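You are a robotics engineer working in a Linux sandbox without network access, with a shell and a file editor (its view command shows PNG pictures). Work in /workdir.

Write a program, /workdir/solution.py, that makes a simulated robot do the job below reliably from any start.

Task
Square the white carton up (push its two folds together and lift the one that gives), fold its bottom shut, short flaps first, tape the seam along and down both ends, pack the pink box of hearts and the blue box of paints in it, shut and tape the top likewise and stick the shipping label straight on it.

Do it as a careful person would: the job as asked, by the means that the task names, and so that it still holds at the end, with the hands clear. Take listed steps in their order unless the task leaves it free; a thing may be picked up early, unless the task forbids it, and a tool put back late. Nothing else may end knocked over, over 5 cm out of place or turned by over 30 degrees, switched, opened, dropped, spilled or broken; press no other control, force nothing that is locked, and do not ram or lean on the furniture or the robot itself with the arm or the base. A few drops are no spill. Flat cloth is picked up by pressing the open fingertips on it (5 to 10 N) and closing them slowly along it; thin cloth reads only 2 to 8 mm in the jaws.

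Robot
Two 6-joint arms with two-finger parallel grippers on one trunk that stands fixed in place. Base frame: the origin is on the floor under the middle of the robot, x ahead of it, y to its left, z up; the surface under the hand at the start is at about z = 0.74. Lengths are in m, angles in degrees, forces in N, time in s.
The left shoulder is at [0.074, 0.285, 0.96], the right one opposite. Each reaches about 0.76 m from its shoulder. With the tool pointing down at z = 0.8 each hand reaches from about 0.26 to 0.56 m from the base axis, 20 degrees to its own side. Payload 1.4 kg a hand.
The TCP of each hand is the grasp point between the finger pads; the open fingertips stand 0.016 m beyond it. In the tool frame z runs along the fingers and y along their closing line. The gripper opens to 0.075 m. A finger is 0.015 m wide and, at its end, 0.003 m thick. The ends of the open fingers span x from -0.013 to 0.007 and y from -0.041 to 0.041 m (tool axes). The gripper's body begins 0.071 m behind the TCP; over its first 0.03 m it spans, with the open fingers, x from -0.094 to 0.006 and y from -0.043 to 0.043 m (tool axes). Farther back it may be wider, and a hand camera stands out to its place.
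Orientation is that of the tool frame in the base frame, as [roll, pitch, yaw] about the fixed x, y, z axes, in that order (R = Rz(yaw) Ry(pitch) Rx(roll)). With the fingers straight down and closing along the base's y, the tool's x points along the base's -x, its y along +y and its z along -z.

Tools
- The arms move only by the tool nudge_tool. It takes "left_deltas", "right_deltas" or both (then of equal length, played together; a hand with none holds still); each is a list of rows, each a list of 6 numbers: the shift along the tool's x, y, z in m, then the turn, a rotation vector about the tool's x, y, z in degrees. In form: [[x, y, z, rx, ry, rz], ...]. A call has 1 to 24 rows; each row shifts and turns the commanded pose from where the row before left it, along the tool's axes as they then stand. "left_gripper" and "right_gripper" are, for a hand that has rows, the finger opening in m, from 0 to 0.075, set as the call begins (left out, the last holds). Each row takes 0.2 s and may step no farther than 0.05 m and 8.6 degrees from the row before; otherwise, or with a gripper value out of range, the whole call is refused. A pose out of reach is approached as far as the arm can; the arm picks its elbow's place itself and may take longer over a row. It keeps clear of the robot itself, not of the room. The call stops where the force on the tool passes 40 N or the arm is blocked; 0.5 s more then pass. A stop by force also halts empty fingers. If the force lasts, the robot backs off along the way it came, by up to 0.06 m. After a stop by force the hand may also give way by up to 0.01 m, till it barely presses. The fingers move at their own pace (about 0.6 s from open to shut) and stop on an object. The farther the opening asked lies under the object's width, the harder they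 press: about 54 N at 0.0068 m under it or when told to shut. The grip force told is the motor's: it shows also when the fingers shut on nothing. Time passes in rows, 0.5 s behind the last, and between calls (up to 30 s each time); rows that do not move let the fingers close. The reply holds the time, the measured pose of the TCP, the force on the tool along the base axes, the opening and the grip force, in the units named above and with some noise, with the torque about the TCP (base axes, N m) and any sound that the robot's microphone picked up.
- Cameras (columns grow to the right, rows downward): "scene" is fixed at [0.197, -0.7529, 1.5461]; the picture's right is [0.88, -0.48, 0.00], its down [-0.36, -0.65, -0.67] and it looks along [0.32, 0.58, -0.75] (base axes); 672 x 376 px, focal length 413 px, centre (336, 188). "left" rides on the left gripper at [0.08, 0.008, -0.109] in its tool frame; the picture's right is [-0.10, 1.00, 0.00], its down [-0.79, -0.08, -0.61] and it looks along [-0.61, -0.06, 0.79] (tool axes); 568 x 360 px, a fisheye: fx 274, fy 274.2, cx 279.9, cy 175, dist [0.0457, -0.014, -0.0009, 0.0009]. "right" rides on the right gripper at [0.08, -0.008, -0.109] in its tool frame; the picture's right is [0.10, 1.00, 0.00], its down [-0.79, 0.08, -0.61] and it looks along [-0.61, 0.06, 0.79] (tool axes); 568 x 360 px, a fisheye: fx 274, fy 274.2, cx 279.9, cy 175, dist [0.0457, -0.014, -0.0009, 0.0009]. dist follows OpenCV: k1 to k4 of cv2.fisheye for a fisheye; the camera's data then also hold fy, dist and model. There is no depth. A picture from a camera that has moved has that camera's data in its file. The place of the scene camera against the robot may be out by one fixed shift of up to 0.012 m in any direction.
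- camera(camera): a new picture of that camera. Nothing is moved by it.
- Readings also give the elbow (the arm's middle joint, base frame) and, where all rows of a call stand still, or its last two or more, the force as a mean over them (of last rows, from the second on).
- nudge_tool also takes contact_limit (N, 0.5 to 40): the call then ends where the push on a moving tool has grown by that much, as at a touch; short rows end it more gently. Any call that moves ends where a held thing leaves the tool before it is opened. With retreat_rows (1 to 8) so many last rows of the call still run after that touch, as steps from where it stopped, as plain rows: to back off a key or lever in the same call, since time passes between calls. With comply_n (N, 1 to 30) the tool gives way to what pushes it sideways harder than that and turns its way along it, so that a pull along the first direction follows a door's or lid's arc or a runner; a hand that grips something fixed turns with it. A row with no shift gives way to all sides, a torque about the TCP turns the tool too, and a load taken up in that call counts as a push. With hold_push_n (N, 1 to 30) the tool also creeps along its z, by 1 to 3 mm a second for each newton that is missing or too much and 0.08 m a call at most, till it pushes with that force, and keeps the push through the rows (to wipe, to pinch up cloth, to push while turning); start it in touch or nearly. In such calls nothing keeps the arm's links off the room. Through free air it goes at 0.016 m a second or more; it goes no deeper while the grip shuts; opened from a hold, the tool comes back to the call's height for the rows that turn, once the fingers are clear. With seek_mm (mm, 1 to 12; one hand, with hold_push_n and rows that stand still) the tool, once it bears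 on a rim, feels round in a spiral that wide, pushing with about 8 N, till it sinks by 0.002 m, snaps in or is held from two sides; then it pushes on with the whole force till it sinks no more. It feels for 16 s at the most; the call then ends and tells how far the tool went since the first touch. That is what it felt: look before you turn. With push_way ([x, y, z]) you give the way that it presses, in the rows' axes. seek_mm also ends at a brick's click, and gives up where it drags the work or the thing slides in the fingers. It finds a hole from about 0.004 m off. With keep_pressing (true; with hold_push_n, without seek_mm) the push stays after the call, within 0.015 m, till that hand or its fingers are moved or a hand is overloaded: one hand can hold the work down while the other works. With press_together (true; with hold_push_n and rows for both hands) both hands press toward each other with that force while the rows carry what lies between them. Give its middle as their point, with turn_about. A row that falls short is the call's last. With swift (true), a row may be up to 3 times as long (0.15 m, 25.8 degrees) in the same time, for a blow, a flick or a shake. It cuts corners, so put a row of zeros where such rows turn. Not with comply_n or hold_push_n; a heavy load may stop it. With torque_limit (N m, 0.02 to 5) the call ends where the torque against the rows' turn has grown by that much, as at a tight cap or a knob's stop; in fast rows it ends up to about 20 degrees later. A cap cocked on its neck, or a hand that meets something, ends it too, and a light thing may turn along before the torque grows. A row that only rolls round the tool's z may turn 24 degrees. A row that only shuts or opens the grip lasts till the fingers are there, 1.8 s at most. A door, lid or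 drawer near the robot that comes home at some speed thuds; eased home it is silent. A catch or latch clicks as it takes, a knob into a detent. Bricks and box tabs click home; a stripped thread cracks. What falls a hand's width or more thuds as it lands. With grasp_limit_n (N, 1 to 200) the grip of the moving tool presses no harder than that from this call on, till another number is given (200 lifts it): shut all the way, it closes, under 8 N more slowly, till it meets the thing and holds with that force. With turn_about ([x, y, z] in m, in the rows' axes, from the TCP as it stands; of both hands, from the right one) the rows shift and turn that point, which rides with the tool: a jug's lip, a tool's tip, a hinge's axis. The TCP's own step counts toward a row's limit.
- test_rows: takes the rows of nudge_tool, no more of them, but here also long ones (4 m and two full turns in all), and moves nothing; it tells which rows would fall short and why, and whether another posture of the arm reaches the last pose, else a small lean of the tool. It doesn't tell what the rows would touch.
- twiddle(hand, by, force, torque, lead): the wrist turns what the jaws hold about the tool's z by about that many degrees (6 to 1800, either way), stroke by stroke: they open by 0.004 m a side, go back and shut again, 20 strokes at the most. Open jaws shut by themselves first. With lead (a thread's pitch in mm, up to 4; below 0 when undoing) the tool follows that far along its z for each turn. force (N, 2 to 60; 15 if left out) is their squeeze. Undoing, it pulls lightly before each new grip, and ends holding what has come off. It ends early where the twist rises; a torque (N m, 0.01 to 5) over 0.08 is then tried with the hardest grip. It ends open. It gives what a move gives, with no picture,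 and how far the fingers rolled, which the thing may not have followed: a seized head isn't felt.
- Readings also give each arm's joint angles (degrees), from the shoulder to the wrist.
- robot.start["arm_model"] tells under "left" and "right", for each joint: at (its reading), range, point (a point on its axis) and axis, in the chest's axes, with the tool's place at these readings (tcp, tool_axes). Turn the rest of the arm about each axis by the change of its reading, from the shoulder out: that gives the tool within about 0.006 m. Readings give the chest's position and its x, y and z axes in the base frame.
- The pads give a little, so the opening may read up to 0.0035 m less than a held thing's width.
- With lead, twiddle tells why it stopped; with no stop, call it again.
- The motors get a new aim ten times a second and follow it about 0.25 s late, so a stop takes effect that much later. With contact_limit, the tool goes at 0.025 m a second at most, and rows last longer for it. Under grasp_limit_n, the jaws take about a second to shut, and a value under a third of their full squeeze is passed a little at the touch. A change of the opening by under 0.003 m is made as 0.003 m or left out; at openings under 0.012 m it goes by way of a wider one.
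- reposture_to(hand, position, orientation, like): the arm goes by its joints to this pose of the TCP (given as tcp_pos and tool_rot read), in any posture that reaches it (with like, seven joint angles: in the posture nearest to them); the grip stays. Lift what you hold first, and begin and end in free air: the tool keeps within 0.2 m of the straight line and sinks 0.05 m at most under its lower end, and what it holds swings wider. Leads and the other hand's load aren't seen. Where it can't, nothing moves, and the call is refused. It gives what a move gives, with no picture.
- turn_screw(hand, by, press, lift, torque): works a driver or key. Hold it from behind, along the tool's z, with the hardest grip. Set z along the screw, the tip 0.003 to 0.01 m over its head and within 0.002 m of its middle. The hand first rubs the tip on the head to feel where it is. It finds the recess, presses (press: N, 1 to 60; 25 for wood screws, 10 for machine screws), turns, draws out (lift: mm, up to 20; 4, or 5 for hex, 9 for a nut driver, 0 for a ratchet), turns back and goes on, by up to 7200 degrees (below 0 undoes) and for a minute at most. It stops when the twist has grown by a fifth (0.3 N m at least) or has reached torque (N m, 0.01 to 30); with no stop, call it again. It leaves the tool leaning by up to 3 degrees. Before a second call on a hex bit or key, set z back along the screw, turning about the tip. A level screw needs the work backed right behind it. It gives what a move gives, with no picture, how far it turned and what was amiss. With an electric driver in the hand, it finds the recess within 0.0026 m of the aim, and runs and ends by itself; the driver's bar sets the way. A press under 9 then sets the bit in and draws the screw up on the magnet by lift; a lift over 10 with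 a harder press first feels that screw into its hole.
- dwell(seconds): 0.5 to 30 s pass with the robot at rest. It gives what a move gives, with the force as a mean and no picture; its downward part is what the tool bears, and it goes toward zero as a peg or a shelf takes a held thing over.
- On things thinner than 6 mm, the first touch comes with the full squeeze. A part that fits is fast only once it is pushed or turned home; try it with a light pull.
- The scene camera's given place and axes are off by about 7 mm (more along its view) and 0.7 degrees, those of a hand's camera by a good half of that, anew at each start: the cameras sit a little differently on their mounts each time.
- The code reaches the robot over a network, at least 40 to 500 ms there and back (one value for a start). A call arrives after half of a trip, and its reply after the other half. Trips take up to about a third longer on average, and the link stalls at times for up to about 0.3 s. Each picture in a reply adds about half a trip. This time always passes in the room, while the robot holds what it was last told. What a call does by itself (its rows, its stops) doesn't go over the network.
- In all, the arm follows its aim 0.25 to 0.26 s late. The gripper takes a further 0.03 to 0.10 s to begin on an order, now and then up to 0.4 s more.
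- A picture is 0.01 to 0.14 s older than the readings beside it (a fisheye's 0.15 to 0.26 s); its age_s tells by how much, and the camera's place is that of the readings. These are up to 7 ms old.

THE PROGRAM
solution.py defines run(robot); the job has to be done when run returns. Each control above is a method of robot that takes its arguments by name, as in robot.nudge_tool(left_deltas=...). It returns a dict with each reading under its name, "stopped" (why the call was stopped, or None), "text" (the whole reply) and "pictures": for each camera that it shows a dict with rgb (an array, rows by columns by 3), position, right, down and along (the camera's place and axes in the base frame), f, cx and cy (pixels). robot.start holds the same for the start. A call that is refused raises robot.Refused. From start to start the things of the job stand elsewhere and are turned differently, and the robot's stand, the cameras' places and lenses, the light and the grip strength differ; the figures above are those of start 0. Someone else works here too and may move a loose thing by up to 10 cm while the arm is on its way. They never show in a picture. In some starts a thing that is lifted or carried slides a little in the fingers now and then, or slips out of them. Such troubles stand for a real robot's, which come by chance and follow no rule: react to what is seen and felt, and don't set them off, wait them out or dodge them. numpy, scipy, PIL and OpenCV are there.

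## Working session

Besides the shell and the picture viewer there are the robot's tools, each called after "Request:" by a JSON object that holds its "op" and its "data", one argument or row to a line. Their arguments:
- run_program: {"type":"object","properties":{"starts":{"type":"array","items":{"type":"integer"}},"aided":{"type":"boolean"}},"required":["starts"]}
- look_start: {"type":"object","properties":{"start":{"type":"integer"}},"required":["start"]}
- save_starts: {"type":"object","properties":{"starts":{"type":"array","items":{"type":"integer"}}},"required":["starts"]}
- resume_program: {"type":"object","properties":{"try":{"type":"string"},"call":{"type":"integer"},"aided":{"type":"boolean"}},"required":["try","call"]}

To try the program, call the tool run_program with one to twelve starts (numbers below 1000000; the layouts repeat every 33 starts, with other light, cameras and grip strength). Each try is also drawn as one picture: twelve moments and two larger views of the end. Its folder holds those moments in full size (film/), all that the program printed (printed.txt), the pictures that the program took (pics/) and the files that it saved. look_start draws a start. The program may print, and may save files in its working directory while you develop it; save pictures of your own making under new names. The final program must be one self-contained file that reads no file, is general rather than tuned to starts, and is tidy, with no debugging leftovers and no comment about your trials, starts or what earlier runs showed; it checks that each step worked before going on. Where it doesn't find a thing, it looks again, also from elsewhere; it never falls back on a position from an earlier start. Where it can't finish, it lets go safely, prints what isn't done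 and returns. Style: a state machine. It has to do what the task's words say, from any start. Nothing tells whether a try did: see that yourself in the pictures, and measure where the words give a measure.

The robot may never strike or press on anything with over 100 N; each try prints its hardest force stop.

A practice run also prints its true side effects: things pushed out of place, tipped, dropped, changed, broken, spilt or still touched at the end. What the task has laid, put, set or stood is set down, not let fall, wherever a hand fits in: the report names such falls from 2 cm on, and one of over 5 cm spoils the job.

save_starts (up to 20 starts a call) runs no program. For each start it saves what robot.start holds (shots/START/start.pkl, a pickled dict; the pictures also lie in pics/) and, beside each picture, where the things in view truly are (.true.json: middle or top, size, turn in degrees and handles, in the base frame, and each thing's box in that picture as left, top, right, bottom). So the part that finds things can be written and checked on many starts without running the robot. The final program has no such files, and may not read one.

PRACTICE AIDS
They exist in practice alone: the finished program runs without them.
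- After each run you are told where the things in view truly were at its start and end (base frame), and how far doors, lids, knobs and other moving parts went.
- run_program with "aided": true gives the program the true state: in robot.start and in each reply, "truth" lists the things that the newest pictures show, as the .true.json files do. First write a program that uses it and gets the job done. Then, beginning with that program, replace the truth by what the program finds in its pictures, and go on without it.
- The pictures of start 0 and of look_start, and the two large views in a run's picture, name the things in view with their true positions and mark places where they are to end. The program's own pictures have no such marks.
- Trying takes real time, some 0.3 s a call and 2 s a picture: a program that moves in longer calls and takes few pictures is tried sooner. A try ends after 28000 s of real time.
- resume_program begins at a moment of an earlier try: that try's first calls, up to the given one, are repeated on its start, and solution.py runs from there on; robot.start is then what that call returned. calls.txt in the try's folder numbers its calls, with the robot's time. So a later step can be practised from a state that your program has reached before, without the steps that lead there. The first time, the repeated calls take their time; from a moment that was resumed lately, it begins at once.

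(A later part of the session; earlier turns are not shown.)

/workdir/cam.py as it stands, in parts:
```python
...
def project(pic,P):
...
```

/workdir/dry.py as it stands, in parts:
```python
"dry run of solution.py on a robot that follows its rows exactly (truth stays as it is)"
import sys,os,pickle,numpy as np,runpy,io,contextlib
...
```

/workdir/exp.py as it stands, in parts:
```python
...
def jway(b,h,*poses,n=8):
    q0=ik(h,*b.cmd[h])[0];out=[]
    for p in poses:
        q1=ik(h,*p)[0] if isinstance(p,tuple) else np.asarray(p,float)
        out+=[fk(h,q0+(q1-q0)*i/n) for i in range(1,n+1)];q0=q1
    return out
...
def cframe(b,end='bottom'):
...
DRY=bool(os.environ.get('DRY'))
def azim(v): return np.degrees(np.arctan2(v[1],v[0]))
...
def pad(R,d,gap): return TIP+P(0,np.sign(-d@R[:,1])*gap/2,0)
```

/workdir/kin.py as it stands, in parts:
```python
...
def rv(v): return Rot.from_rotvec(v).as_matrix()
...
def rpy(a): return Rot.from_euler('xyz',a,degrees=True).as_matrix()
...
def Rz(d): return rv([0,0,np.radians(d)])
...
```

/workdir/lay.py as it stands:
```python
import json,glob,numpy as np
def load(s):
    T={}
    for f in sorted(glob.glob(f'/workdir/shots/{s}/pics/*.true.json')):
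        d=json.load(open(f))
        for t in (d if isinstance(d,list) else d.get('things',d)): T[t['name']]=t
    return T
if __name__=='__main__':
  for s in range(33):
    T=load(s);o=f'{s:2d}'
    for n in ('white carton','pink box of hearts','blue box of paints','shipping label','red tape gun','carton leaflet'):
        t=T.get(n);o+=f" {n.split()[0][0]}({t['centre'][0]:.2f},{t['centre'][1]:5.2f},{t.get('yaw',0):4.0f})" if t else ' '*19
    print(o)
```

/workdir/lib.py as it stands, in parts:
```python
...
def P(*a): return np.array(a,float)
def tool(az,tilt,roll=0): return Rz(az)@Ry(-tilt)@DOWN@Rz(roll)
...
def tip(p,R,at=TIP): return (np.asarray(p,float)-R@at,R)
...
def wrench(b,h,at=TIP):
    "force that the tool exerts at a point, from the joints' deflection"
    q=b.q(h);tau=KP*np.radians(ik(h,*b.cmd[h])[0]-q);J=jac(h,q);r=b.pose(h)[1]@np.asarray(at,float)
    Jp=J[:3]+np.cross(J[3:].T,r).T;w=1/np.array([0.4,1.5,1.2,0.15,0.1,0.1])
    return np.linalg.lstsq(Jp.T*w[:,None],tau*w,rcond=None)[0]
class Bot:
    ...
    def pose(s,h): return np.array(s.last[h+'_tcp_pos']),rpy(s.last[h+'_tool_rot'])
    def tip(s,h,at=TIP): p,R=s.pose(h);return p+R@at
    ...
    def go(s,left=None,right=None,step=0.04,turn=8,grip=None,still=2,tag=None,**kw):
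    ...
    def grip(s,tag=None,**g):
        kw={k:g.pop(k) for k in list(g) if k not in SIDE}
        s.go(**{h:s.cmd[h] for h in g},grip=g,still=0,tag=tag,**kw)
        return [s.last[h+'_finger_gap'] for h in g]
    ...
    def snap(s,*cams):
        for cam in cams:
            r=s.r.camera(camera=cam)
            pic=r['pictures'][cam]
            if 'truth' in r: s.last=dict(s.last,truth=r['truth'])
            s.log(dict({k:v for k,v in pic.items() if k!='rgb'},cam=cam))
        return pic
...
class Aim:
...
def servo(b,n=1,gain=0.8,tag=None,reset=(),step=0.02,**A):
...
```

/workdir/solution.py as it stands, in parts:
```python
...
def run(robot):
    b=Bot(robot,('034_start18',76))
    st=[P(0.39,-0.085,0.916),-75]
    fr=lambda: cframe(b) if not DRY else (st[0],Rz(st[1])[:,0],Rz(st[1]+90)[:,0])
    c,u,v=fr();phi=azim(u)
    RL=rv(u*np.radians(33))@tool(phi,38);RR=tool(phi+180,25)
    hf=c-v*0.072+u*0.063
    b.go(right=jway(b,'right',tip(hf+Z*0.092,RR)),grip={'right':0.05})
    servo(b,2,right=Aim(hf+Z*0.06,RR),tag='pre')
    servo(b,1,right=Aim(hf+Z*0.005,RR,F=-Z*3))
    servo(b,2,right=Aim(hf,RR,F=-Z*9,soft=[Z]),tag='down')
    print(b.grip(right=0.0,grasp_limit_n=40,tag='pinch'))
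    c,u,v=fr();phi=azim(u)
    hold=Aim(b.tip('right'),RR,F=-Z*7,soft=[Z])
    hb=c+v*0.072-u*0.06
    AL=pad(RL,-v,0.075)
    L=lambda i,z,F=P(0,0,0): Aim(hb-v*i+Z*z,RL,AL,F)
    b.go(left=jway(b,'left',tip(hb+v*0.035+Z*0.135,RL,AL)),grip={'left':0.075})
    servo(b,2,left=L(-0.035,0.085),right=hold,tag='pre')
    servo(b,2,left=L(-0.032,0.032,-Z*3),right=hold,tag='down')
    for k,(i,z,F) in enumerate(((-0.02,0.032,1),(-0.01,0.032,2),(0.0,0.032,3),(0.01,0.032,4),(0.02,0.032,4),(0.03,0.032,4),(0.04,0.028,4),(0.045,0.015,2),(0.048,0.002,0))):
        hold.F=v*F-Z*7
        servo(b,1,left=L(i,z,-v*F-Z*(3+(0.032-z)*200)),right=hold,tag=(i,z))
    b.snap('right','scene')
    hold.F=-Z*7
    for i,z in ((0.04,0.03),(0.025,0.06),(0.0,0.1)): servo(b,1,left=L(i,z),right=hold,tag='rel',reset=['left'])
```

```bash
cd /workdir && head -c 1500 runs/035_start18/printed.txt
python3 - <<'E'
s=open('solution.py').read()
s=s.replace("b.grip(right=0.0,grasp_limit_n=40,tag='pinch')","b.grip(right=0.014,tag='pinch')")
s=s.replace("hold=Aim(b.tip('right'),RR,F=-Z*7,soft=[Z])","hold=Aim(b.tip('right')+v*0.003,RR,F=-Z*7,soft=[Z]);B0=b.mem['bias']['right'].copy()")
s=s.replace("    hold.F=-Z*7\n","    hold.F=-Z*7;b.mem['bias']['right']=B0\n")
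s=s.replace("right=hold,tag=(i,z))\n","right=hold,tag=(i,z))\n        if -wrench(b,'left')@v>12: break\n")
open('solution.py','w').write(s)
E
python3 dry.py
```

```text
#79 pre r[ 0.345 -0.162  0.973] F[-0.   1.7 -3.4] BW=93 Lb=67 Rb=67 |[0.327, -0.096, 0.861] y-75 t90
     err r[ 1. -2.  1.] 1d
#82 down r[ 0.346 -0.161  0.907] F[  1.1   2.3 -12.7] BW=93 Lb=67 Rb=102 Ft=-2 |[0.331, -0.095, 0.861] y-75 t90
     err r[ 1. -1. -5.] 1d
#83 pinch r[ 0.351 -0.159  0.906] F[  0.7   1.8 -11.5] BW=93 Fb=-4 Lb=67 Rb=85 Ft=-3 |[0.335, -0.094, 0.861] y-77 t90
[0.0032]
#86 pre l[ 0.466 -0.008  0.977] F[ 1.1 -0.1  0.3] r[ 0.351 -0.16   0.906] F[ 0.7  2.  -9.2] BW=93 Fb=-2 Lb=67 Rb=84 Ft=-3 |[0.336, -0.094, 0.861] y-77 t90
     err l[-0. -1. -0.] 1d r[ 1. -0.  0.] 1d
#88 down l[ 0.465 -0.005  0.922] F[ 1.8 -1.3 -4.4] r[ 0.353 -0.159  0.907] F[ 0.6  2.1 -8.8] BW=93 Fb=-2 Lb=104 Rb=84 Ft=-5 |[0.338, -0.093, 0.861] y-77 t90
     err l[ 1.  2. -1.] 1d r[3. 1. 0.] 0d
#89 (-0.02, 0.032) l[ 0.462 -0.008  0.921] F[-4.8  0.6  0.1] r[ 0.353 -0.159  0.907] F[  1.6   2.7 -10. ] BW=93 Bb=2 Fb=-2 Lb=107 Rb=84 Ft=-4 |[0.337, -0.093, 0.861] y-77 t90
     err l[10.  3. -2.] 1d r[2. 0. 0.] 0d
#90 (-0.01, 0.032) l[ 0.448 -0.009  0.92 ] F[-7.   0.4  0.9] r[ 0.35  -0.16   0.907] F[  2.8   3.1 -10.8] BW=92 Bb=8 Lb=106 Rb=85 Ft=-2 |[0.332, -0.095, 0.861] y-76 t90
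     err l[ 6.  3. -3.] 1d r[-1. -1.  0.] 1d
#91 (0.0, 0.032) l[ 0.433 -0.011  0.92 ] F[-8.7  0.5  1.8] r[ 0.348 -0.16   0.907] F[  4.1   3.4 -10.8] BW=92 Bb=14 Lb=106 Rb=85 |[0.329, -0.095, 0.861] y-74 t90
     err l[ 1.  4. -4.] 1d r[-3. -0.  0.] 1d
#92 (0.01, 0.032) l[ 0.422 -0.014  0.92 ] F[-10.4   0.6   3.4] r[ 0.3dry ok
```

Request:
{"op": "resume_program", "data": {
  "try": "034_start18",
  "call": 76,
  "aided": true
}}

```text
start 18: the program ran to its end; ended at 185 s after 22 calls; force stops 0; side effects: ro carton right bottom is still touched; ro carton front bottom is still touched; picture: runs/036_start18/film.png
truly, at the start (base frame, m): white carton middle [0.378, -0.111, 0.742], turned -94.0 degrees; pink box of hearts middle [0.339, 0.121, 0.76], turned 117.0 degrees; white carton inside top [0.334, -0.108, 0.813], turned -94.0 degrees; blue box of paints middle [0.488, 0.243, 0.757], turned -82.0 degrees; shipping label middle [0.629, 0.124, 0.815], turned -79.0 degrees; white carton front bottom flap middle [0.292, -0.105, 0.742], turned to 0.0 degrees (shut 90.0, open 0.0); white carton left bottom flap middle [0.298, -0.076, 0.748], turned to 0.0 degrees (shut 90.0, open 0.0); white carton back bottom flap middle [0.283, -0.245, 0.751], turned to 0.0 degrees (shut 90.0, open 0.0); white carton left wall middle [0.38, -0.081, 0.748], turned to 2.0 degrees (shut 90.0, open 0.0); white carton back wall middle [0.37, -0.25, 0.751], turned to 178.0 degrees (shut 90.0, open 0.0); white carton right bottom flap middle [0.285, -0.275, 0.744], turned to -0.0 degrees (shut 90.0, open 0.0); white carton right wall middle [0.368, -0.281, 0.744], turned to 2.0 degrees (shut 90.0, open 0.0); white carton left top flap middle [0.463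, -0.086, 0.748], turned to 0.0 degrees (shut 90.0, open 0.0); white carton front top flap middle [0.465, -0.116, 0.742], turned to 0.0 degrees (shut 90.0, open 0.0); white carton back top flap middle [0.456, -0.256, 0.751], turned to 0.0 degrees (shut 90.0, open 0.0); red tape gun middle [0.455, -0.464, 0.769], turned 21.0 degrees
truly, at the end (base frame, m): white carton middle [0.331, -0.094, 0.861], turned -72.0 degrees; pink box of hearts middle [0.339, 0.122, 0.76], turned 117.0 degrees; white carton inside top [0.399, -0.072, 0.906], turned -72.0 degrees; blue box of paints middle [0.488, 0.243, 0.757], turned -82.0 degrees; white carton right bottom flap middle [0.421, -0.138, 0.9], turned to 103.4 degrees (shut 90.0, open 0.0); white carton left bottom flap middle [0.378, -0.009, 0.922], turned to 67.5 degrees (shut 90.0, open 0.0); white carton front bottom flap middle [0.329, -0.094, 0.948], turned to -2.7 degrees (shut 90.0, open 0.0); white carton back bottom flap middle [0.464, -0.056, 0.947], turned to 7.7 degrees (shut 90.0, open 0.0); white carton right wall middle [0.431, -0.171, 0.861], turned to 88.0 degrees (shut 90.0, open 0.0); white carton left wall middle [0.369, 0.023, 0.861], turned to 88.0 degrees (shut 90.0, open 0.0); white carton back wall middle [0.469, -0.054, 0.861], turned to 92.0 degrees (shut 90.0, open 0.0); white carton right top flap middle [0.431, -0.171, 0.779], turned to -0.0 degrees (shut 90.0, open 0.0); white carton front top flap middle [0.328, -0.095, 0.775], turned to -4.8 degrees (shut 90.0, open 0.0); red tape gun middle [0.455, -0.464, 0.769], turned 21.0 degrees; label feeder middle [0.662, 0.13, 0.777], turned -79.0 degrees; carton leaflet middle [0.773, -0.241, 0.873], turned -100.0 degrees
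truly, parts that move: white carton front bottom flap turns from 90 (shut) to 0 (open) degrees: 0 at the start, -5.1 to 1 on the way, -2.7 at the end; white carton left bottom flap turns from 90 (shut) to 0 (open) degrees: 0 at the start, 0 to 103 on the way, 67.5 at the end; white carton back bottom flap turns from 90 (shut) to 0 (open) degrees: 0 at the start, -0.9 to 20.1 on the way, 7.7 at the end; white carton left wall turns from 90 (shut) to 0 (open) degrees: 2 at the start, 2 to 89.9 on the way, 88 at the end; white carton back wall turns from 90 (shut) to 0 (open) degrees: 178 at the start, 90.1 to 178 on the way, 92 at the end; white carton right bottom flap turns from 90 (shut) to 0 (open) degrees: -0 at the start, -0 to 105.4 on the way, 103.4 at the end; white carton right wall turns from 90 (shut) to 0 (open) degrees: 2 at the start, 2 to 89.9 on the way, 88 at the end; white carton left top flap turns from 90 (shut) to 0 (open) degrees: 0 at the start, 0 to 1.2 on the way, 1.2 at the end
r[ 0.345 -0.161  0.973] F[ 0.   1.4 -2.6] BW=93 Lb=67 Rb=67 |[0.327, -0.096, 0.861] y-75 t90
     err r[ 1. -1.  1.] 1d
#82 down r[ 0.346 -0.16   0.907] F[  1.2   2.  -12.6] BW=93 Lb=67 Rb=102 Bt=2 Ft=-2 |[0.33, -0.095, 0.861] y-75 t90
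     err r[ 2. -0. -5.] 1d
#83 pinch r[ 0.353 -0.159  0.907] F[  0.5   1.7 -11.4] BW=90 Fb=-5 Lb=67 Rb=102 |[0.334, -0.094, 0.861] y-78 t90
[0.015]
#86 pre l[ 0.468 -0.008  0.977] F[ 1.2 -0.4  0.1] r[ 0.354 -0.159  0.907] F[ 0.7  1.7 -8.3] BW=90 Fb=-3 Lb=67 Rb=103 Bt=2 |[0.335, -0.094, 0.861] y-78 t90
     err l[ 1. -0.  1.] 0d r[-1. -1. -0.] 0d
#88 down l[ 0.463 -0.006  0.924] F[ 1.6 -1.2 -3.7] r[ 0.355 -0.158  0.907] F[ 1.2  2.  -8.3] BW=90 Fb=-3 Lb=100 Rb=103 Bt=2 Ft=-2 |[0.336, -0.094, 0.861] y-78 t90
     err l[-1.  2.  1.] 0d r[-0. -0. -0.] 0d
#89 (-0.02, 0.032) l[ 0.461 -0.008  0.923] F[-3.  -0.3 -1.2] r[ 0.356 -0.159  0.907] F[ 2.3  2.5 -8.8] BW=90 Bb=4 Fb=-2 Lb=102 Rb=103 Bt=2 Ft=-2 |[0.336, -0.094, 0.861] y-78 t90
     err l[8. 2. 0.] 2d r[ 0. -1. -0.] 0d
#90 (-0.01, 0.032) l[ 0.448 -0.013  0.922] F[-6.1  0.4  0.2] r[ 0.356 -0.159  0.907] F[ 3.4  2.9 -9.7] BW=93 Bb=8 Fb=-3 Lb=103 Rb=103 Bt=2 Ft=-2 |[0.333, -0.094, 0.861] y-76 t90
     err l[ 6. -0. -1.] 1d r[ 0. -0. -0.] 0d
#91 (0.0, 0.032) l[ 0.436 -0.015  0.922] F[-8.7  1.3  1.8] r[ 0.355 -0.159  0.907] F[  4.5   3.3 -10.1] BW=93 Bb=14 Fb=-3 Lb=103 Rb=103 |[0.33, -0.095, 0.861] y-75 t90
     err l[ 3.  0. -2.] 1d r[-1. -1. -0.] 1d
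#92 (0.01, 0.032) l[ 0.423 -0.016  0.922] F[-10.3   1.6   2.6] r[ 0.354 -0.159  0.907] F[  5.6   3.6 -10.6] BW=93 Bb=20 Fb=-2 Lb=103 Rb=103 |[0.328, -0.095, 0.861] y-74 t90
     err l[ 0.  0. -2.] 0d r[-1. -0. -0.] 1d
#93 (0.02, 0.032) l[ 0.418 -0.015  0.922] F[-13.3   2.5   5.6] r[ 0.353 -0.159  0.907] F[  5.7   3.6 -10.7] BW=93 Bb=20 Fb=-2 Lb=103 Rb=103 |[0.325, -0.096, 0.861] y-72 t90
     err l[ 4.  5. -2.] 1d r[-2. -1. -0.] 1d
#96 rel l[ 0.412 -0.015  0.929] F[-7.   1.   4.7] r[ 0.346 -0.161  0.906] F[  1.9   2.3 -11.2] BW=93 Bb=18 Lb=99 Rb=105 |[0.319, -0.098, 0.861] y-71 t88
     err l[17.  9.  9.] 3d r[-10.  -3.  -1.] 2d
#97 rel l[ 0.415 -0.014  0.944] F[-2.3 -0.3 -0.2] r[ 0.35  -0.159  0.907] F[  2.3   2.3 -11.1] BW=93 Bb=12 Lb=78 Rb=105 Ft=-2 |[0.323, -0.097, 0.861] y-71 t89
     err l[ 6.  6. -6.] 2d r[-6. -1. -0.] 1d
#98 rel l[ 0.43  -0.014  0.982] F[-0.3  0.1 -0.2] r[ 0.357 -0.157  0.907] F[  2.2   2.1 -10.2] BW=92 Bb=8 Fb=-3 Lb=68 Rb=103 Ft=-5 |[0.33, -0.094, 0.861] y-72 t90
     err l[ -2.   0. -10.] 1d r[ 1.  1. -0.] 1d
```

```bash
cd /workdir && ./lp 2 -c 2 -s 1.3
```

```text
(no output)
```

View /workdir/v/m.png

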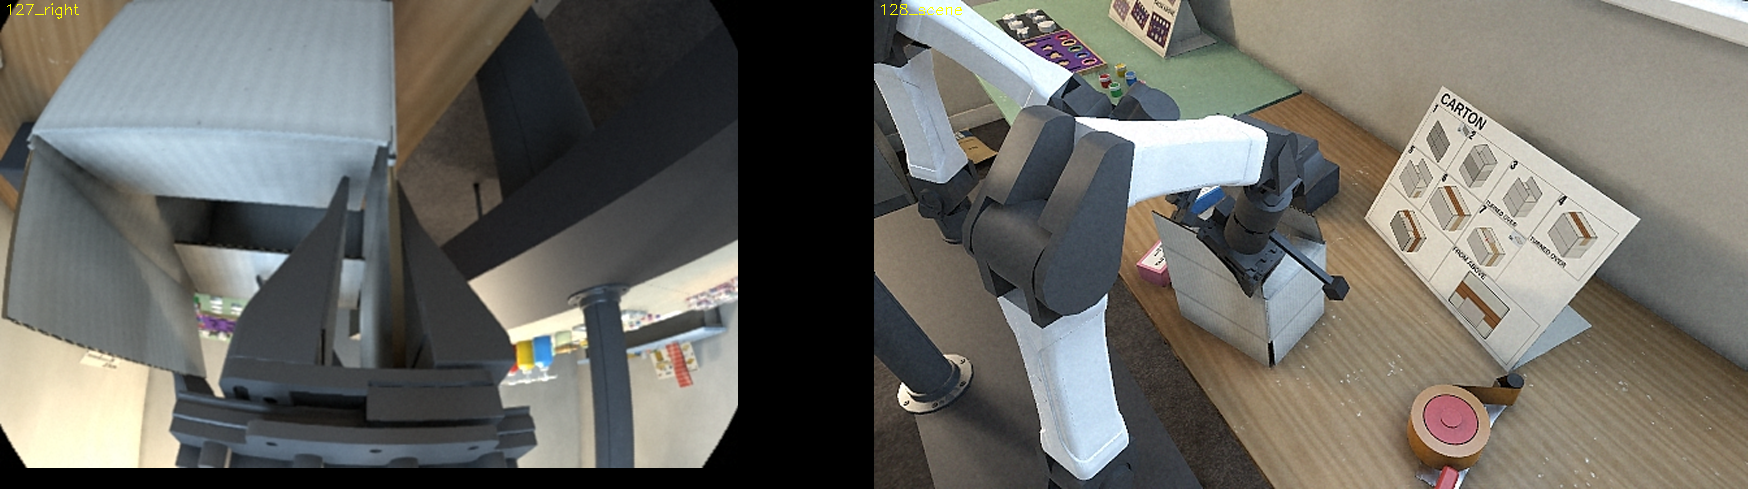

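```bash
cd /workdir && cat > t1.py <<'E'
from lib import *
from cam import *
import lay
from PIL import Image
j=json.load(open('runs/036_start18/pics/127_right.json'));print({k:v for k,v in j.items()})
st=pickle.load(open('shots/18/start.pkl','rb'))
out=[]
for h in ('left','right'):
    pic=st['pictures'][h];p=np.array(st[h+'_tcp_pos']);R=rpy(st[h+'_tool_rot'])
    Y,Zz=np.meshgrid(np.arange(-0.08,0.08,0.00025),np.arange(0.03,-0.09,-0.00025))
    Pt=np.stack([np.full_like(Y,0.007),Y,Zz],-1)@R.T+p
    uv=project(pic,Pt).astype(np.float32)
    im=cv2.remap(pic['rgb'],uv[...,0],uv[...,1],cv2.INTER_CUBIC)
    im=(255*(im/255.)**0.5).astype(np.uint8)
    for a in range(0,640,40): im[::4,a]=(255,0,0)
    for a in range(0,480,40): im[a,::4]=(255,0,0)
    out.append(im)
Image.fromarray(np.hstack(out)).save('v/m.png')
E
python3 t1.py
```

```text
{'position': [0.3961, -0.2811, 0.9864], 'right': [-0.9309, -0.3629, -0.0404], 'down': [-0.1999, 0.4138, 0.8881], 'along': [-0.3057, 0.8349, -0.4577], 'f': 274.0, 'cx': 279.9, 'cy': 175.0, 'fy': 274.2, 'dist': [0.0457, -0.014, -0.0009, 0.0009], 'model': 'fisheye', 'age_s': 0.255}
```

View /workdir/v/m.png

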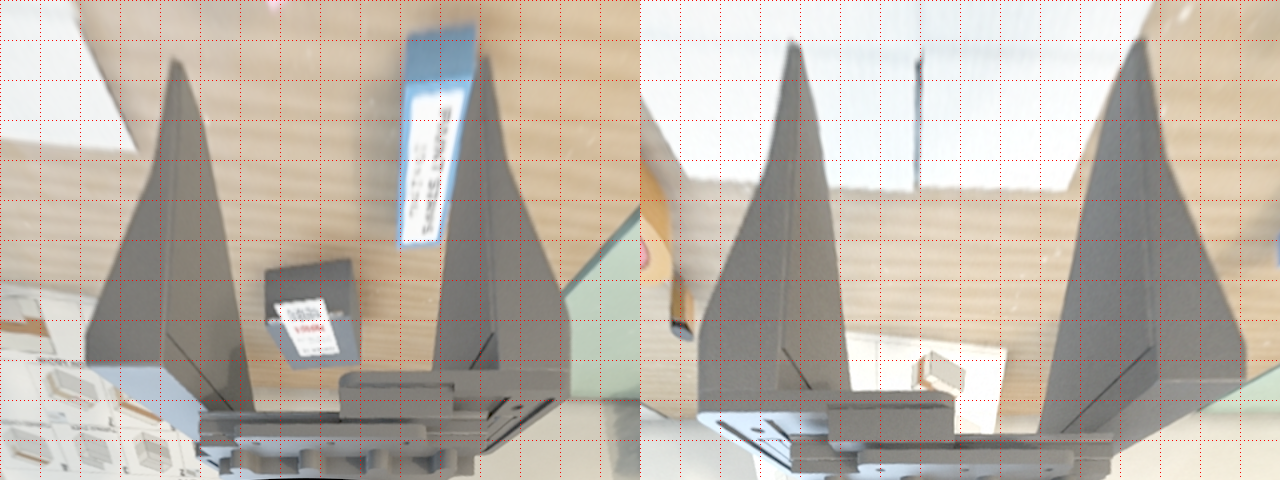

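```bash
cd /workdir
cat > geo.py <<'E'
from lib import *
def cloud(g):
    o={}
    for s in (1,-1):
        pts=[]
        for z in np.linspace(0.016,-0.062,27):
            th=np.interp(-z,[-0.016,0.014,0.052,0.062],[0.003,0.007,0.019,0.019]);x0=np.interp(-z,[-0.016,0.052,0.062],[-0.008,-0.008-0.068*0.754,-0.094])
            for x in np.linspace(0.007,x0,max(4,int((0.007-x0)/0.003))):
                for y in (0,th/2,th): pts.append((x,s*(g/2+y),z))
        o['f%+d'%s]=np.array(pts)
    o['body']=np.array([(x,y,z) for x in np.linspace(-0.094,0.006,30) for y in np.linspace(-0.043,0.043,25) for z in (-0.071,-0.086,-0.101)])
    o['wrist']=np.array([(-0.044+0.032*np.cos(a),0.032*np.sin(a),z) for a in np.linspace(0,6.28,40) for z in np.linspace(-0.1,-0.2,25)])
    o['cam']=np.array([(0.087+x,y,-0.118+z) for x in (-.014,0,.014) for y in (-.02,0,.02) for z in (-.014,0,.014)]+[(x,0,-0.12) for x in np.linspace(0,0.08,20)])
    return o
def panels(Fb=0,Bb=0,Lb=0,Rb=0,ls=0.066):
    "origin: rim centre at the long hinges; axes u, v, z -> name: (corner, edge1, edge2)"
    U,V=P(1,0,0),P(0,1,0);r=np.radians;o={}
    for n,s,a in (('F',-1,Fb),('B',1,Bb)):
        o[n+'f']=(P(-0.1,s*0.071,0),U*0.2,0.07*(Z*np.cos(r(a))-s*V*np.sin(r(a))));o[n+'w']=(P(-0.1,s*0.071,0),U*0.2,-Z*0.1)
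    for n,s,a in (('L',-1,Lb),('R',1,Rb)):
        o[n+'f']=(P(s*0.101,-0.066,-0.004),V*0.132,ls*(Z*np.cos(r(a))-s*U*np.sin(r(a))));o[n+'w']=(P(s*0.101,-0.071,-0.004),V*0.142,-Z*0.096)
    return o
def dist(pts,pan):
    c,a,b=pan;la,lb=np.linalg.norm(a),np.linalg.norm(b);A=np.array([a/la,b/lb,np.cross(a/la,b/lb)])
    q=np.abs((pts-c-a/2-b/2)@A.T)-[la/2,lb/2,0.00175]
    return (np.linalg.norm(np.maximum(q,0),axis=1)+np.minimum(q.max(1),0)).min()
def clear(pose,g,lim=0.012,**ang):
    "pose in the carton frame"
    C={k:p@pose[1].T+pose[0] for k,p in cloud(g).items()}
    return ' '.join(f'{k}-{n}={d*1000:.0f}' for k,p in C.items() for n,pan in panels(**ang).items() if (d:=dist(p,pan))<lim)
E
cat > t1.py <<'E'
from geo import *
from exp import pad
U,V=P(1,0,0),P(0,1,0)
for lean,tilt,g,u0 in ((33,38,0.075,-0.06),(25,38,0.075,-0.06),(25,50,0.075,-0.06),(30,55,0.06,-0.06),(30,60,0.075,-0.06)):
    R=rv(U*np.radians(lean))@tool(0,tilt);A=pad(R,-V,g);zo=g*np.sin(np.radians(lean))-0.008
    print(lean,tilt,g,u0,'zo',round(zo,3))
    for i in (-0.002,0.015,0.03):
        be=np.degrees(np.arctan2(i+0.002,zo)) if i>0.01 else 20
        print('  ',i,round(be),clear(tip(P(u0,0.072-i,zo),R,A),g,Bb=be,Lb=100,Rb=100))
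E
python3 t1.py
```

```text
33 38 0.075 -0.06 zo 0.033
   -0.002 20 f+1-Bf=3 f-1-Ff=6 f-1-Lf=-2
   0.015 27 f+1-Bf=-2 f-1-Ff=-2 f-1-Lf=-2 body-Ff=5
   0.03 44 f+1-Bf=-1 f-1-Ff=-2 f-1-Lf=-2 body-Ff=-1
25 38 0.075 -0.06 zo 0.024
   -0.002 20 f+1-Bf=5 f-1-Lf=-2
   0.015 36 f+1-Bf=-0 f-1-Ff=1 f-1-Lf=-2
   0.03 53 f+1-Bf=-2 f-1-Ff=-2 f-1-Lf=-2 body-Ff=1
25 50 0.075 -0.06 zo 0.024
   -0.002 20 f+1-Bf=5 f-1-Lf=-2 f-1-Lw=8
   0.015 36 f+1-Bf=-1 f-1-Ff=1 f-1-Lf=-2 f-1-Lw=8
   0.03 53 f+1-Bf=-2 f-1-Ff=-2 f-1-Lf=-2 f-1-Lw=8 body-Ff=1
30 55 0.06 -0.06 zo 0.022
   -0.002 20 f+1-Bf=-0 f-1-Lf=-2 f-1-Lw=4
   0.015 38 f+1-Bf=-0 f-1-Ff=6 f-1-Lf=-2 f-1-Lw=4
   0.03 55 f+1-Bf=-1 f-1-Ff=-1 f-1-Lf=-2 f-1-Lw=4 body-Ff=-0
30 60 0.075 -0.06 zo 0.029
   -0.002 20 f+1-Bf=3 f-1-Ff=10 f-1-Lf=-2 f-1-Lw=1
   0.015 30 f+1-Bf=1 f-1-Ff=-2 f-1-Lf=-2 f-1-Lw=1 body-Ff=9
   0.03 47 f+1-Bf=-2 f-1-Ff=-2 f-1-Lf=-2 f-1-Lw=1 body-Ff=6
```

```bash
cd /workdir
cat > t1.py <<'E'
from geo import *
from exp import pad
U,V=P(1,0,0),P(0,1,0)
def rollpose(c,u,e,s,lam,tilt,g,ins=0.04,ip=0.016):
    "e: end (-1 near, +1 far); s: side (-1 front, +1 back)"
    v=np.cross(Z,u);az=np.degrees(np.arctan2(-e*u[1],-e*u[0]))
    R0=tool(az,tilt);R=rv(u*s*np.radians(lam))@R0
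    sy=np.sign(-s*v@R0[:,1]);d=ins/np.sin(np.radians(tilt))
    at=P(0.007,sy*g/2,0.016-d)
    th=np.interp(d,[0,0.03,0.068],[0.003,0.007,0.019])
    return tip(c+e*u*0.1+s*v*(0.071-ip)+Z*(-0.002+th*np.sin(np.radians(lam))),R,at)
for tilt in (60,70,78):
  for lam,be in ((0,0),(30,22),(50,38),(70,54),(90,68)):
    print(tilt,lam,be,clear(rollpose(P(0,0,0),U,-1,1,lam,tilt,0.022),0.022,Bb=be,Lb=180-tilt,Rb=100,lim=0.01))
for z in (0.916,0.846):
  for tilt in (60,70):
   for phi in (-60,-75,-90):
    u=Rz(phi)[:,0]
    for x,y in ((0.39,-0.05),(0.39,-0.12),(0.45,-0.08)):
      print(z,tilt,phi,x,y,' '.join(f"{h[0]}{'FB'[s>0]}="+'/'.join('%.0f'%ik(h,*rollpose(P(x,y,z),u,e,s,l,tilt,0.022))[1] for l in (0,45,85)) for h,e in (('left',-1),('right',1)) for s in (-1,1)))
E
python3 t1.py
```

```text
60 0 0 f+1-Bf=4 f+1-Bw=4 f+1-Lw=6 f-1-Lf=0 f-1-Lw=1 body-Bf=5
60 30 22 f+1-Bf=-1 f+1-Bw=9 f-1-Bw=3 f-1-Lf=1 f-1-Lw=2
60 50 38 f+1-Bf=1 f-1-Bf=3 f-1-Bw=-2 f-1-Lf=1 f-1-Lw=2
60 70 54 f+1-Bf=4 f-1-Bf=-2 f-1-Bw=-1 f-1-Lf=1 f-1-Lw=2 body-Ff=5 body-Lf=8 body-Lw=8
60 90 68 f+1-Bf=4 f-1-Bf=-2 f-1-Bw=5 f-1-Lf=-2 f-1-Lw=-2 body-Ff=9 body-Fw=9 body-Lf=-2 body-Lw=-1
70 0 0 f+1-Bf=4 f+1-Bw=4 f+1-Lw=6 f-1-Lf=0 f-1-Lw=2
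70 30 22 f+1-Bf=-1 f+1-Bw=8 f-1-Bw=7 f-1-Lf=1 f-1-Lw=2
70 50 38 f+1-Bf=1 f-1-Bf=4 f-1-Bw=3 f-1-Lf=1 f-1-Lw=2
70 70 54 f+1-Bf=4 f-1-Bf=-2 f-1-Bw=2 f-1-Lf=1 f-1-Lw=2
70 90 68 f+1-Bf=3 f-1-Bf=-2 f-1-Bw=5 f-1-Lf=-2 f-1-Lw=-2 body-Lf=6 body-Lw=4
78 0 0 f+1-Bf=4 f+1-Bw=4 f+1-Lw=6 f-1-Lf=0 f-1-Lw=2
78 30 22 f+1-Bf=-1 f+1-Bw=9 f-1-Bw=10 f-1-Lf=1 f-1-Lw=2
78 50 38 f+1-Bf=0 f-1-Bf=5 f-1-Bw=8 f-1-Lf=0 f-1-Lw=2
78 70 54 f+1-Bf=3 f-1-Bf=-1 f-1-Bw=8 f-1-Lf=0 f-1-Lw=2
78 90 68 f+1-Bf=3 f-1-Bf=-2 f-1-Bw=8 f-1-Lf=-2 f-1-Lw=-2
0.916 60 -60 0.39 -0.05 lF=32/35/11 lB=44/31/2 rF=-11/-44/-74 rB=-29/-14/7
0.916 60 -60 0.39 -0.12 lF=45/45/16 lB=53/43/10 rF=-24/-44/-74 rB=-38/-40/-24
0.916 60 -60 0.45 -0.08 lF=46/43/21 lB=60/46/11 rF=-18/-59/-74 rB=-34/-28/-5
0.916 60 -75 0.39 -0.05 lF=34/27/8 lB=45/36/3 rF=15/-21/-56 rB=13/19/14
0.916 60 -75 0.39 -0.12 lF=45/34/17 lB=52/46/10 rF=-7/-27/-54 rB=-2/-6/10
0.916 60 -75 0.45 -0.08 lF=49/27/8 lB=45/53/13 rF=4/-42/-73 rB=-19/8/16
0.916 60 -90 0.39 -0.05 lF=40/19/-36 lB=34/46/7 rF=30/7/-39 rB=29/36/3
0.916 60 -90 0.39 -0.12 lF=47/21/1 lB=39/55/13 rF=23/-9/-40 rB=24/25/5
0.916 60 -90 0.45 -0.08 lF=39/19/-60 lB=33/50/17 rF=28/-11/-57 rB=28/31/12
0.916 70 -60 0.39 -0.05 lF=23/26/3 lB=36/25/-3 rF=-26/-47/-74 rB=-41/-47/-26
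0.916 70 -60 0.39 -0.12 lF=36/37/9 lB=44/36/5 rF=-37/-49/-75 rB=-50/-54/-42
0.916 70 -60 0.45 -0.08 lF=38/42/14 lB=52/38/7 rF=-34/-64/-75 rB=-45/-60/-63
0.916 70 -75 0.39 -0.05 lF=26/29/14 lB=38/32/0 rF=-0/-24/-51 rB=2/4/9
0.916 70 -75 0.39 -0.12 lF=36/38/16 lB=46/40/7 rF=-23/-31/-51 rB=-19/-38/-34
0.916 70 -75 0.45 -0.08 lF=41/29/17 lB=39/44/10 rF=-11/-44/-74 rB=-29/-15/4
0.916 70 -90 0.39 -0.05 lF=31/14/-0 lB=25/37/7 rF=19/12/-35 rB=19/23/4
0.916 70 -90 0.39 -0.12 lF=40/20/7 lB=32/46/12 rF=7/-12/-37 rB=14/13/9
0.916 70 -90 0.45 -0.08 lF=31/14/0 lB=26/38/17 rF=18/-10/-51 rB=18/19/14
0.846 60 -60 0.39 -0.05 lF=26/32/-4 lB=39/27/-16 rF=-11/-33/-67 rB=-15/-14/7
0.846 60 -60 0.39 -0.12 lF=40/41/3 lB=48/34/-4 rF=-24/-34/-67 rB=-23/-40/-24
0.846 60 -60 0.45 -0.08 lF=42/43/9 lB=57/35/-3 rF=-18/-52/-67 rB=-28/-28/-5
0.846 60 -75 0.39 -0.05 lF=28/27/8 lB=45/31/-15 rF=15/-10/-50 rB=19/19/-1
0.846 60 -75 0.39 -0.12 lF=40/34/15 lB=52/36/-4 rF=-7/-16/-48 rB=2/-6/6
0.846 60 -75 0.45 -0.08 lF=45/27/8 lB=45/40/-1 rF=4/-30/-66 rB=-2/8/12
0.846 60 -90 0.39 -0.05 lF=38/19/-28 lB=34/42/-8 rF=30/20/-32 rB=29/36/-15
0.846 60 -90 0.39 -0.12 lF=46/21/1 lB=39/44/-0 rF=23/3/-33 rB=24/25/-14
0.846 60 -90 0.45 -0.08 lF=39/19/-52 lB=35/50/5 rF=28/0/-52 rB=28/31/-2
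0.846 70 -60 0.39 -0.05 lF=19/17/-13 lB=32/11/-22 rF=-26/-38/-67 rB=-34/-47/-18
0.846 70 -60 0.39 -0.12 lF=29/21/-5 lB=35/19/-10 rF=-37/-39/-67 rB=-42/-54/-35
0.846 70 -60 0.45 -0.08 lF=30/28/1 lB=42/22/-7 rF=-31/-56/-68 rB=-38/-60/-59
0.846 70 -75 0.39 -0.05 lF=22/29/-0 lB=38/19/-17 rF=-0/-13/-45 rB=7/4/6
0.846 70 -75 0.39 -0.12 lF=32/34/4 lB=46/23/-8 rF=-23/-21/-45 rB=-12/-38/-34
0.846 70 -75 0.45 -0.08 lF=38/29/12 lB=39/30/-3 rF=-11/-34/-66 rB=-22/-15/4
0.846 70 -90 0.39 -0.05 lF=31/14/-0 lB=25/34/-8 rF=19/14/-27 rB=19/23/-12
0.846 70 -90 0.39 -0.12 lF=40/20/7 lB=32/34/-1 rF=7/0/-29 rB=14/13/-8
0.846 70 -90 0.45 -0.08 lF=31/14/0 lB=26/38/5 rF=18/1/-45 rB=18/19/1
```

```bash
cd /workdir && cat >> exp.py <<'E'
def rollaim(c,u,e,s,lam,tilt,g,ins=0.04,ip=0.016,z=0,F=0):
    "e: end (-1 near, +1 far); s: side (-1 front, +1 back); the inner finger's straight edge lies on the end wall"
    v=np.cross(Z,u);R0=tool(azim(-e*u),tilt);R=rv(u*s*np.radians(lam))@R0
    sy=np.sign(-s*v@R0[:,1]);d=ins/np.sin(np.radians(tilt))
    at=P(0.007,sy*g/2,0.016-d);th=np.interp(d,[0,0.03,0.068],[0.003,0.007,0.019])
    return Aim(c+e*u*0.1+s*v*(0.071-ip)+Z*(z-0.002+th*np.sin(np.radians(lam))),R,at,-Z*F)
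def poseof(a): return tip(a.p,a.R,a.at)
E
cat > solution.py <<'E'
import sys; sys.path.insert(0,'/workdir')
from exp import *
def run(robot):
    b=Bot(robot,('034_start18',72))
    st=[P(0.42,-0.08,0.916),-90]
    fr=lambda: cframe(b) if not DRY else (st[0],Rz(st[1])[:,0],Rz(st[1]+90)[:,0])
    c2=st[0];v2=P(1,0,0)
    b.go(left=tip(c2+v2*0.072+Z*0.025,tool(-93,32)),step=0.02,turn=4,tag='turned')
    b.grip(left=0.04);b.go(left=tip(c2+v2*0.072+Z*0.1,tool(-90,45)));b.go(left=tip(c2+P(0,0.2,0.1),tool(-80,55)),tag='off')
    c,u,v=fr()
    if u[1]>0: u=-u;v=-v
    H={'left':(-1,-1),'right':(1,1)};T=65
    A=lambda lam,g,**k: {h:rollaim(c,u,*H[h],lam,T,g,**k) for h in H}
    out=lambda a,d: Aim(a.p-a.R[:,2]*d,a.R,a.at)
    pre=A(0,0.05,ip=0.025,z=0.045)
    b.go(**{h:jway(b,h,poseof(out(pre[h],0.08))) for h in H},grip={h:0.05 for h in H})
    servo(b,2,**{h:out(pre[h],0.07) for h in H},tag='pre')
    servo(b,1,**A(0,0.05,ip=0.025,z=0.045,ins=0.035),tag='in')
    servo(b,2,**A(0,0.05,ip=0.025,F=5),tag='down',gain=0.5)
    b.snap('left','right')
    servo(b,1,**A(0,0.024,F=6),grip={h:0.024 for h in H},tag='close',gain=0.5)
    for lam in (15,30,45,60,72):
        servo(b,1,**A(lam,0.024,F=6),tag=lam,gain=0.5)
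    b.snap('left','right','scene')
    servo(b,1,**A(50,0.04,F=3),grip={h:0.04 for h in H},tag='back',gain=0.5)
    servo(b,1,**{h:out(a,0.08) for h,a in A(50,0.04,z=0.005).items()},tag='out',reset=H)
E
python3 dry.py
```

```text
  File "/workdir/dry.py", line 30, in <module>
    with contextlib.redirect_stdout(out): runpy.run_path('solution.py')['run'](Mock(st))
                                          ~~~~~~~~~~~~~~~~~~~~~~~~~~~~~~~~~~~~^^^^^^^^^^
  File "solution.py", line 8, in run
    b.go(left=tip(c2+v2*0.072+Z*0.025,tool(-93,32)),step=0.02,turn=4,tag='turned')
    ~~~~^^^^^^^^^^^^^^^^^^^^^^^^^^^^^^^^^^^^^^^^^^^^^^^^^^^^^^^^^^^^^^^^^^^^^^^^^^
  File "/workdir/lib.py", line 68, in go
    if mm<0: raise RuntimeError(f'!! reach {h} {mm:.1f} {q.round()} {tag}')
             ^^^^^^^^^^^^^^^^^^^^^^^^^^^^^^^^^^^^^^^^^^^^^^^^^^^^^^^^^^^^^^
RuntimeError: !! reach left -14.3 [ 36.  65.  14.  82.  64. -52.] turned
```

Request:
{"op": "resume_program", "data": {
  "try": "034_start18",
  "call": 72,
  "aided": true
}}

```text
start 18: the program crashed; ended at 145 s after 0 calls; force stops 0; side effects: ro carton back bottom is still touched; picture: runs/037_start18/film.png
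truly, at the start (base frame, m): white carton middle [0.378, -0.111, 0.742], turned -94.0 degrees; pink box of hearts middle [0.339, 0.121, 0.76], turned 117.0 degrees; white carton inside top [0.334, -0.108, 0.813], turned -94.0 degrees; blue box of paints middle [0.488, 0.243, 0.757], turned -82.0 degrees; shipping label middle [0.629, 0.124, 0.815], turned -79.0 degrees; white carton front bottom flap middle [0.292, -0.105, 0.742], turned to 0.0 degrees (shut 90.0, open 0.0); white carton left bottom flap middle [0.298, -0.076, 0.748], turned to 0.0 degrees (shut 90.0, open 0.0); white carton back bottom flap middle [0.283, -0.245, 0.751], turned to 0.0 degrees (shut 90.0, open 0.0); white carton left wall middle [0.38, -0.081, 0.748], turned to 2.0 degrees (shut 90.0, open 0.0); white carton back wall middle [0.37, -0.25, 0.751], turned to 178.0 degrees (shut 90.0, open 0.0); white carton right bottom flap middle [0.285, -0.275, 0.744], turned to -0.0 degrees (shut 90.0, open 0.0); white carton right wall middle [0.368, -0.281, 0.744], turned to 2.0 degrees (shut 90.0, open 0.0); white carton left top flap middle [0.463, -0.086, 0.748], turned to 0.0 degrees (shut 90.0, open 0.0); white carton front top flap middle [0.465, -0.116, 0.742], turned to 0.0 degrees (shut 90.0, open 0.0); white carton back top flap middle [0.456, -0.256, 0.751], turned to 0.0 degrees (shut 90.0, open 0.0); red tape gun middle [0.455, -0.464, 0.769], turned 21.0 degrees
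truly, at the end (base frame, m): white carton middle [0.337, -0.084, 0.862], turned -42.0 degrees; pink box of hearts middle [0.339, 0.122, 0.76], turned 117.0 degrees; blue box of paints middle [0.488, 0.243, 0.757], turned -82.0 degrees; shipping label middle [0.63, 0.124, 0.815], turned -79.0 degrees; white carton back bottom flap middle [0.439, 0.018, 0.948], turned to -0.7 degrees (shut 90.0, open 0.0); white carton left bottom flap middle [0.336, 0.012, 0.922], turned to 67.4 degrees (shut 90.0, open 0.0); white carton right bottom flap middle [0.44, -0.078, 0.922], turned to 66.7 degrees (shut 90.0, open 0.0); white carton front bottom flap middle [0.337, -0.085, 0.948], turned to -1.3 degrees (shut 90.0, open 0.0); white carton left wall middle [0.313, 0.035, 0.862], turned to 86.8 degrees (shut 90.0, open 0.0); white carton right wall middle [0.464, -0.102, 0.862], turned to 86.8 degrees (shut 90.0, open 0.0); white carton left top flap middle [0.313, 0.034, 0.779], turned to 1.2 degrees (shut 90.0, open 0.0); white carton right top flap middle [0.463, -0.102, 0.779], turned to -0.0 degrees (shut 90.0, open 0.0); white carton front top flap middle [0.338, -0.084, 0.775], turned to 1.2 degrees (shut 90.0, open 0.0); red tape gun middle [0.455, -0.464, 0.769], turned 21.0 degrees; label feeder middle [0.662, 0.13, 0.777], turned -79.0 degrees; carton leaflet middle [0.773, -0.241, 0.873], turned -100.0 degrees
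truly, parts that move: white carton front bottom flap turns from 90 (shut) to 0 (open) degrees: 0 at the start, -1.3 to 0 on the way, -1.3 at the end; white carton left bottom flap turns from 90 (shut) to 0 (open) degrees: 0 at the start, 0 to 67.4 on the way, 67.4 at the end; white carton back bottom flap turns from 90 (shut) to 0 (open) degrees: 0 at the start, -1.5 to 0 on the way, -0.7 at the end; white carton left wall turns from 90 (shut) to 0 (open) degrees: 2 at the start, 2 to 87.3 on the way, 86.8 at the end; white carton back wall turns from 90 (shut) to 0 (open) degrees: 178 at the start, 92.7 to 178 on the way, 93.2 at the end; white carton right bottom flap turns from 90 (shut) to 0 (open) degrees: -0 at the start, -0 to 66.8 on the way, 66.7 at the end; white carton right wall turns from 90 (shut) to 0 (open) degrees: 2 at the start, 2 to 87.3 on the way, 86.8 at the end; white carton left top flap turns from 90 (shut) to 0 (open) degrees: 0 at the start, 0 to 1.2 on the way, 1.2 at the end
Traceback (most recent call last):
  File "solution.py", line 8, in run
    b.go(left=tip(c2+v2*0.072+Z*0.025,tool(-93,32)),step=0.02,turn=4,tag='turned')
    ~~~~^^^^^^^^^^^^^^^^^^^^^^^^^^^^^^^^^^^^^^^^^^^^^^^^^^^^^^^^^^^^^^^^^^^^^^^^^^
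  File "/workdir/lib.py", line 68, in go
    if mm<0: raise RuntimeError(f'!! reach {h} {mm:.1f} {q.round()} {tag}')
             ^^^^^^^^^^^^^^^^^^^^^^^^^^^^^^^^^^^^^^^^^^^^^^^^^^^^^^^^^^^^^^
RuntimeError: !! reach left -14.3 [ 36.  65.  14.  82.  64. -52.] turned
```

```bash
cd /workdir && python3 - <<'E'
s=open('solution.py').read()
s=s.replace("P(0.42,-0.08,0.916)","P(0.40,-0.055,0.916)")
s=s.replace("    b.go(left=tip(c2+v2*0.072+Z*0.025,tool(-93,32))","    p=b.tip('left');b.grip(left=0.02);b.go(left=tip(p+Z*0.005,tool(-42,48)));b.grip(left=0.0)\n    b.go(left=tip(c2+v2*0.072+Z*0.025,tool(-93,48))")
s=s.replace("Z*0.1,tool(-90,45)","Z*0.1,tool(-90,60)").replace("(15,30,45,60,72)","(15,30,45,58,68)")
open('solution.py','w').write(s)
E
python3 dry.py 2>&1 | tail -3
```

```text
dry ok
```

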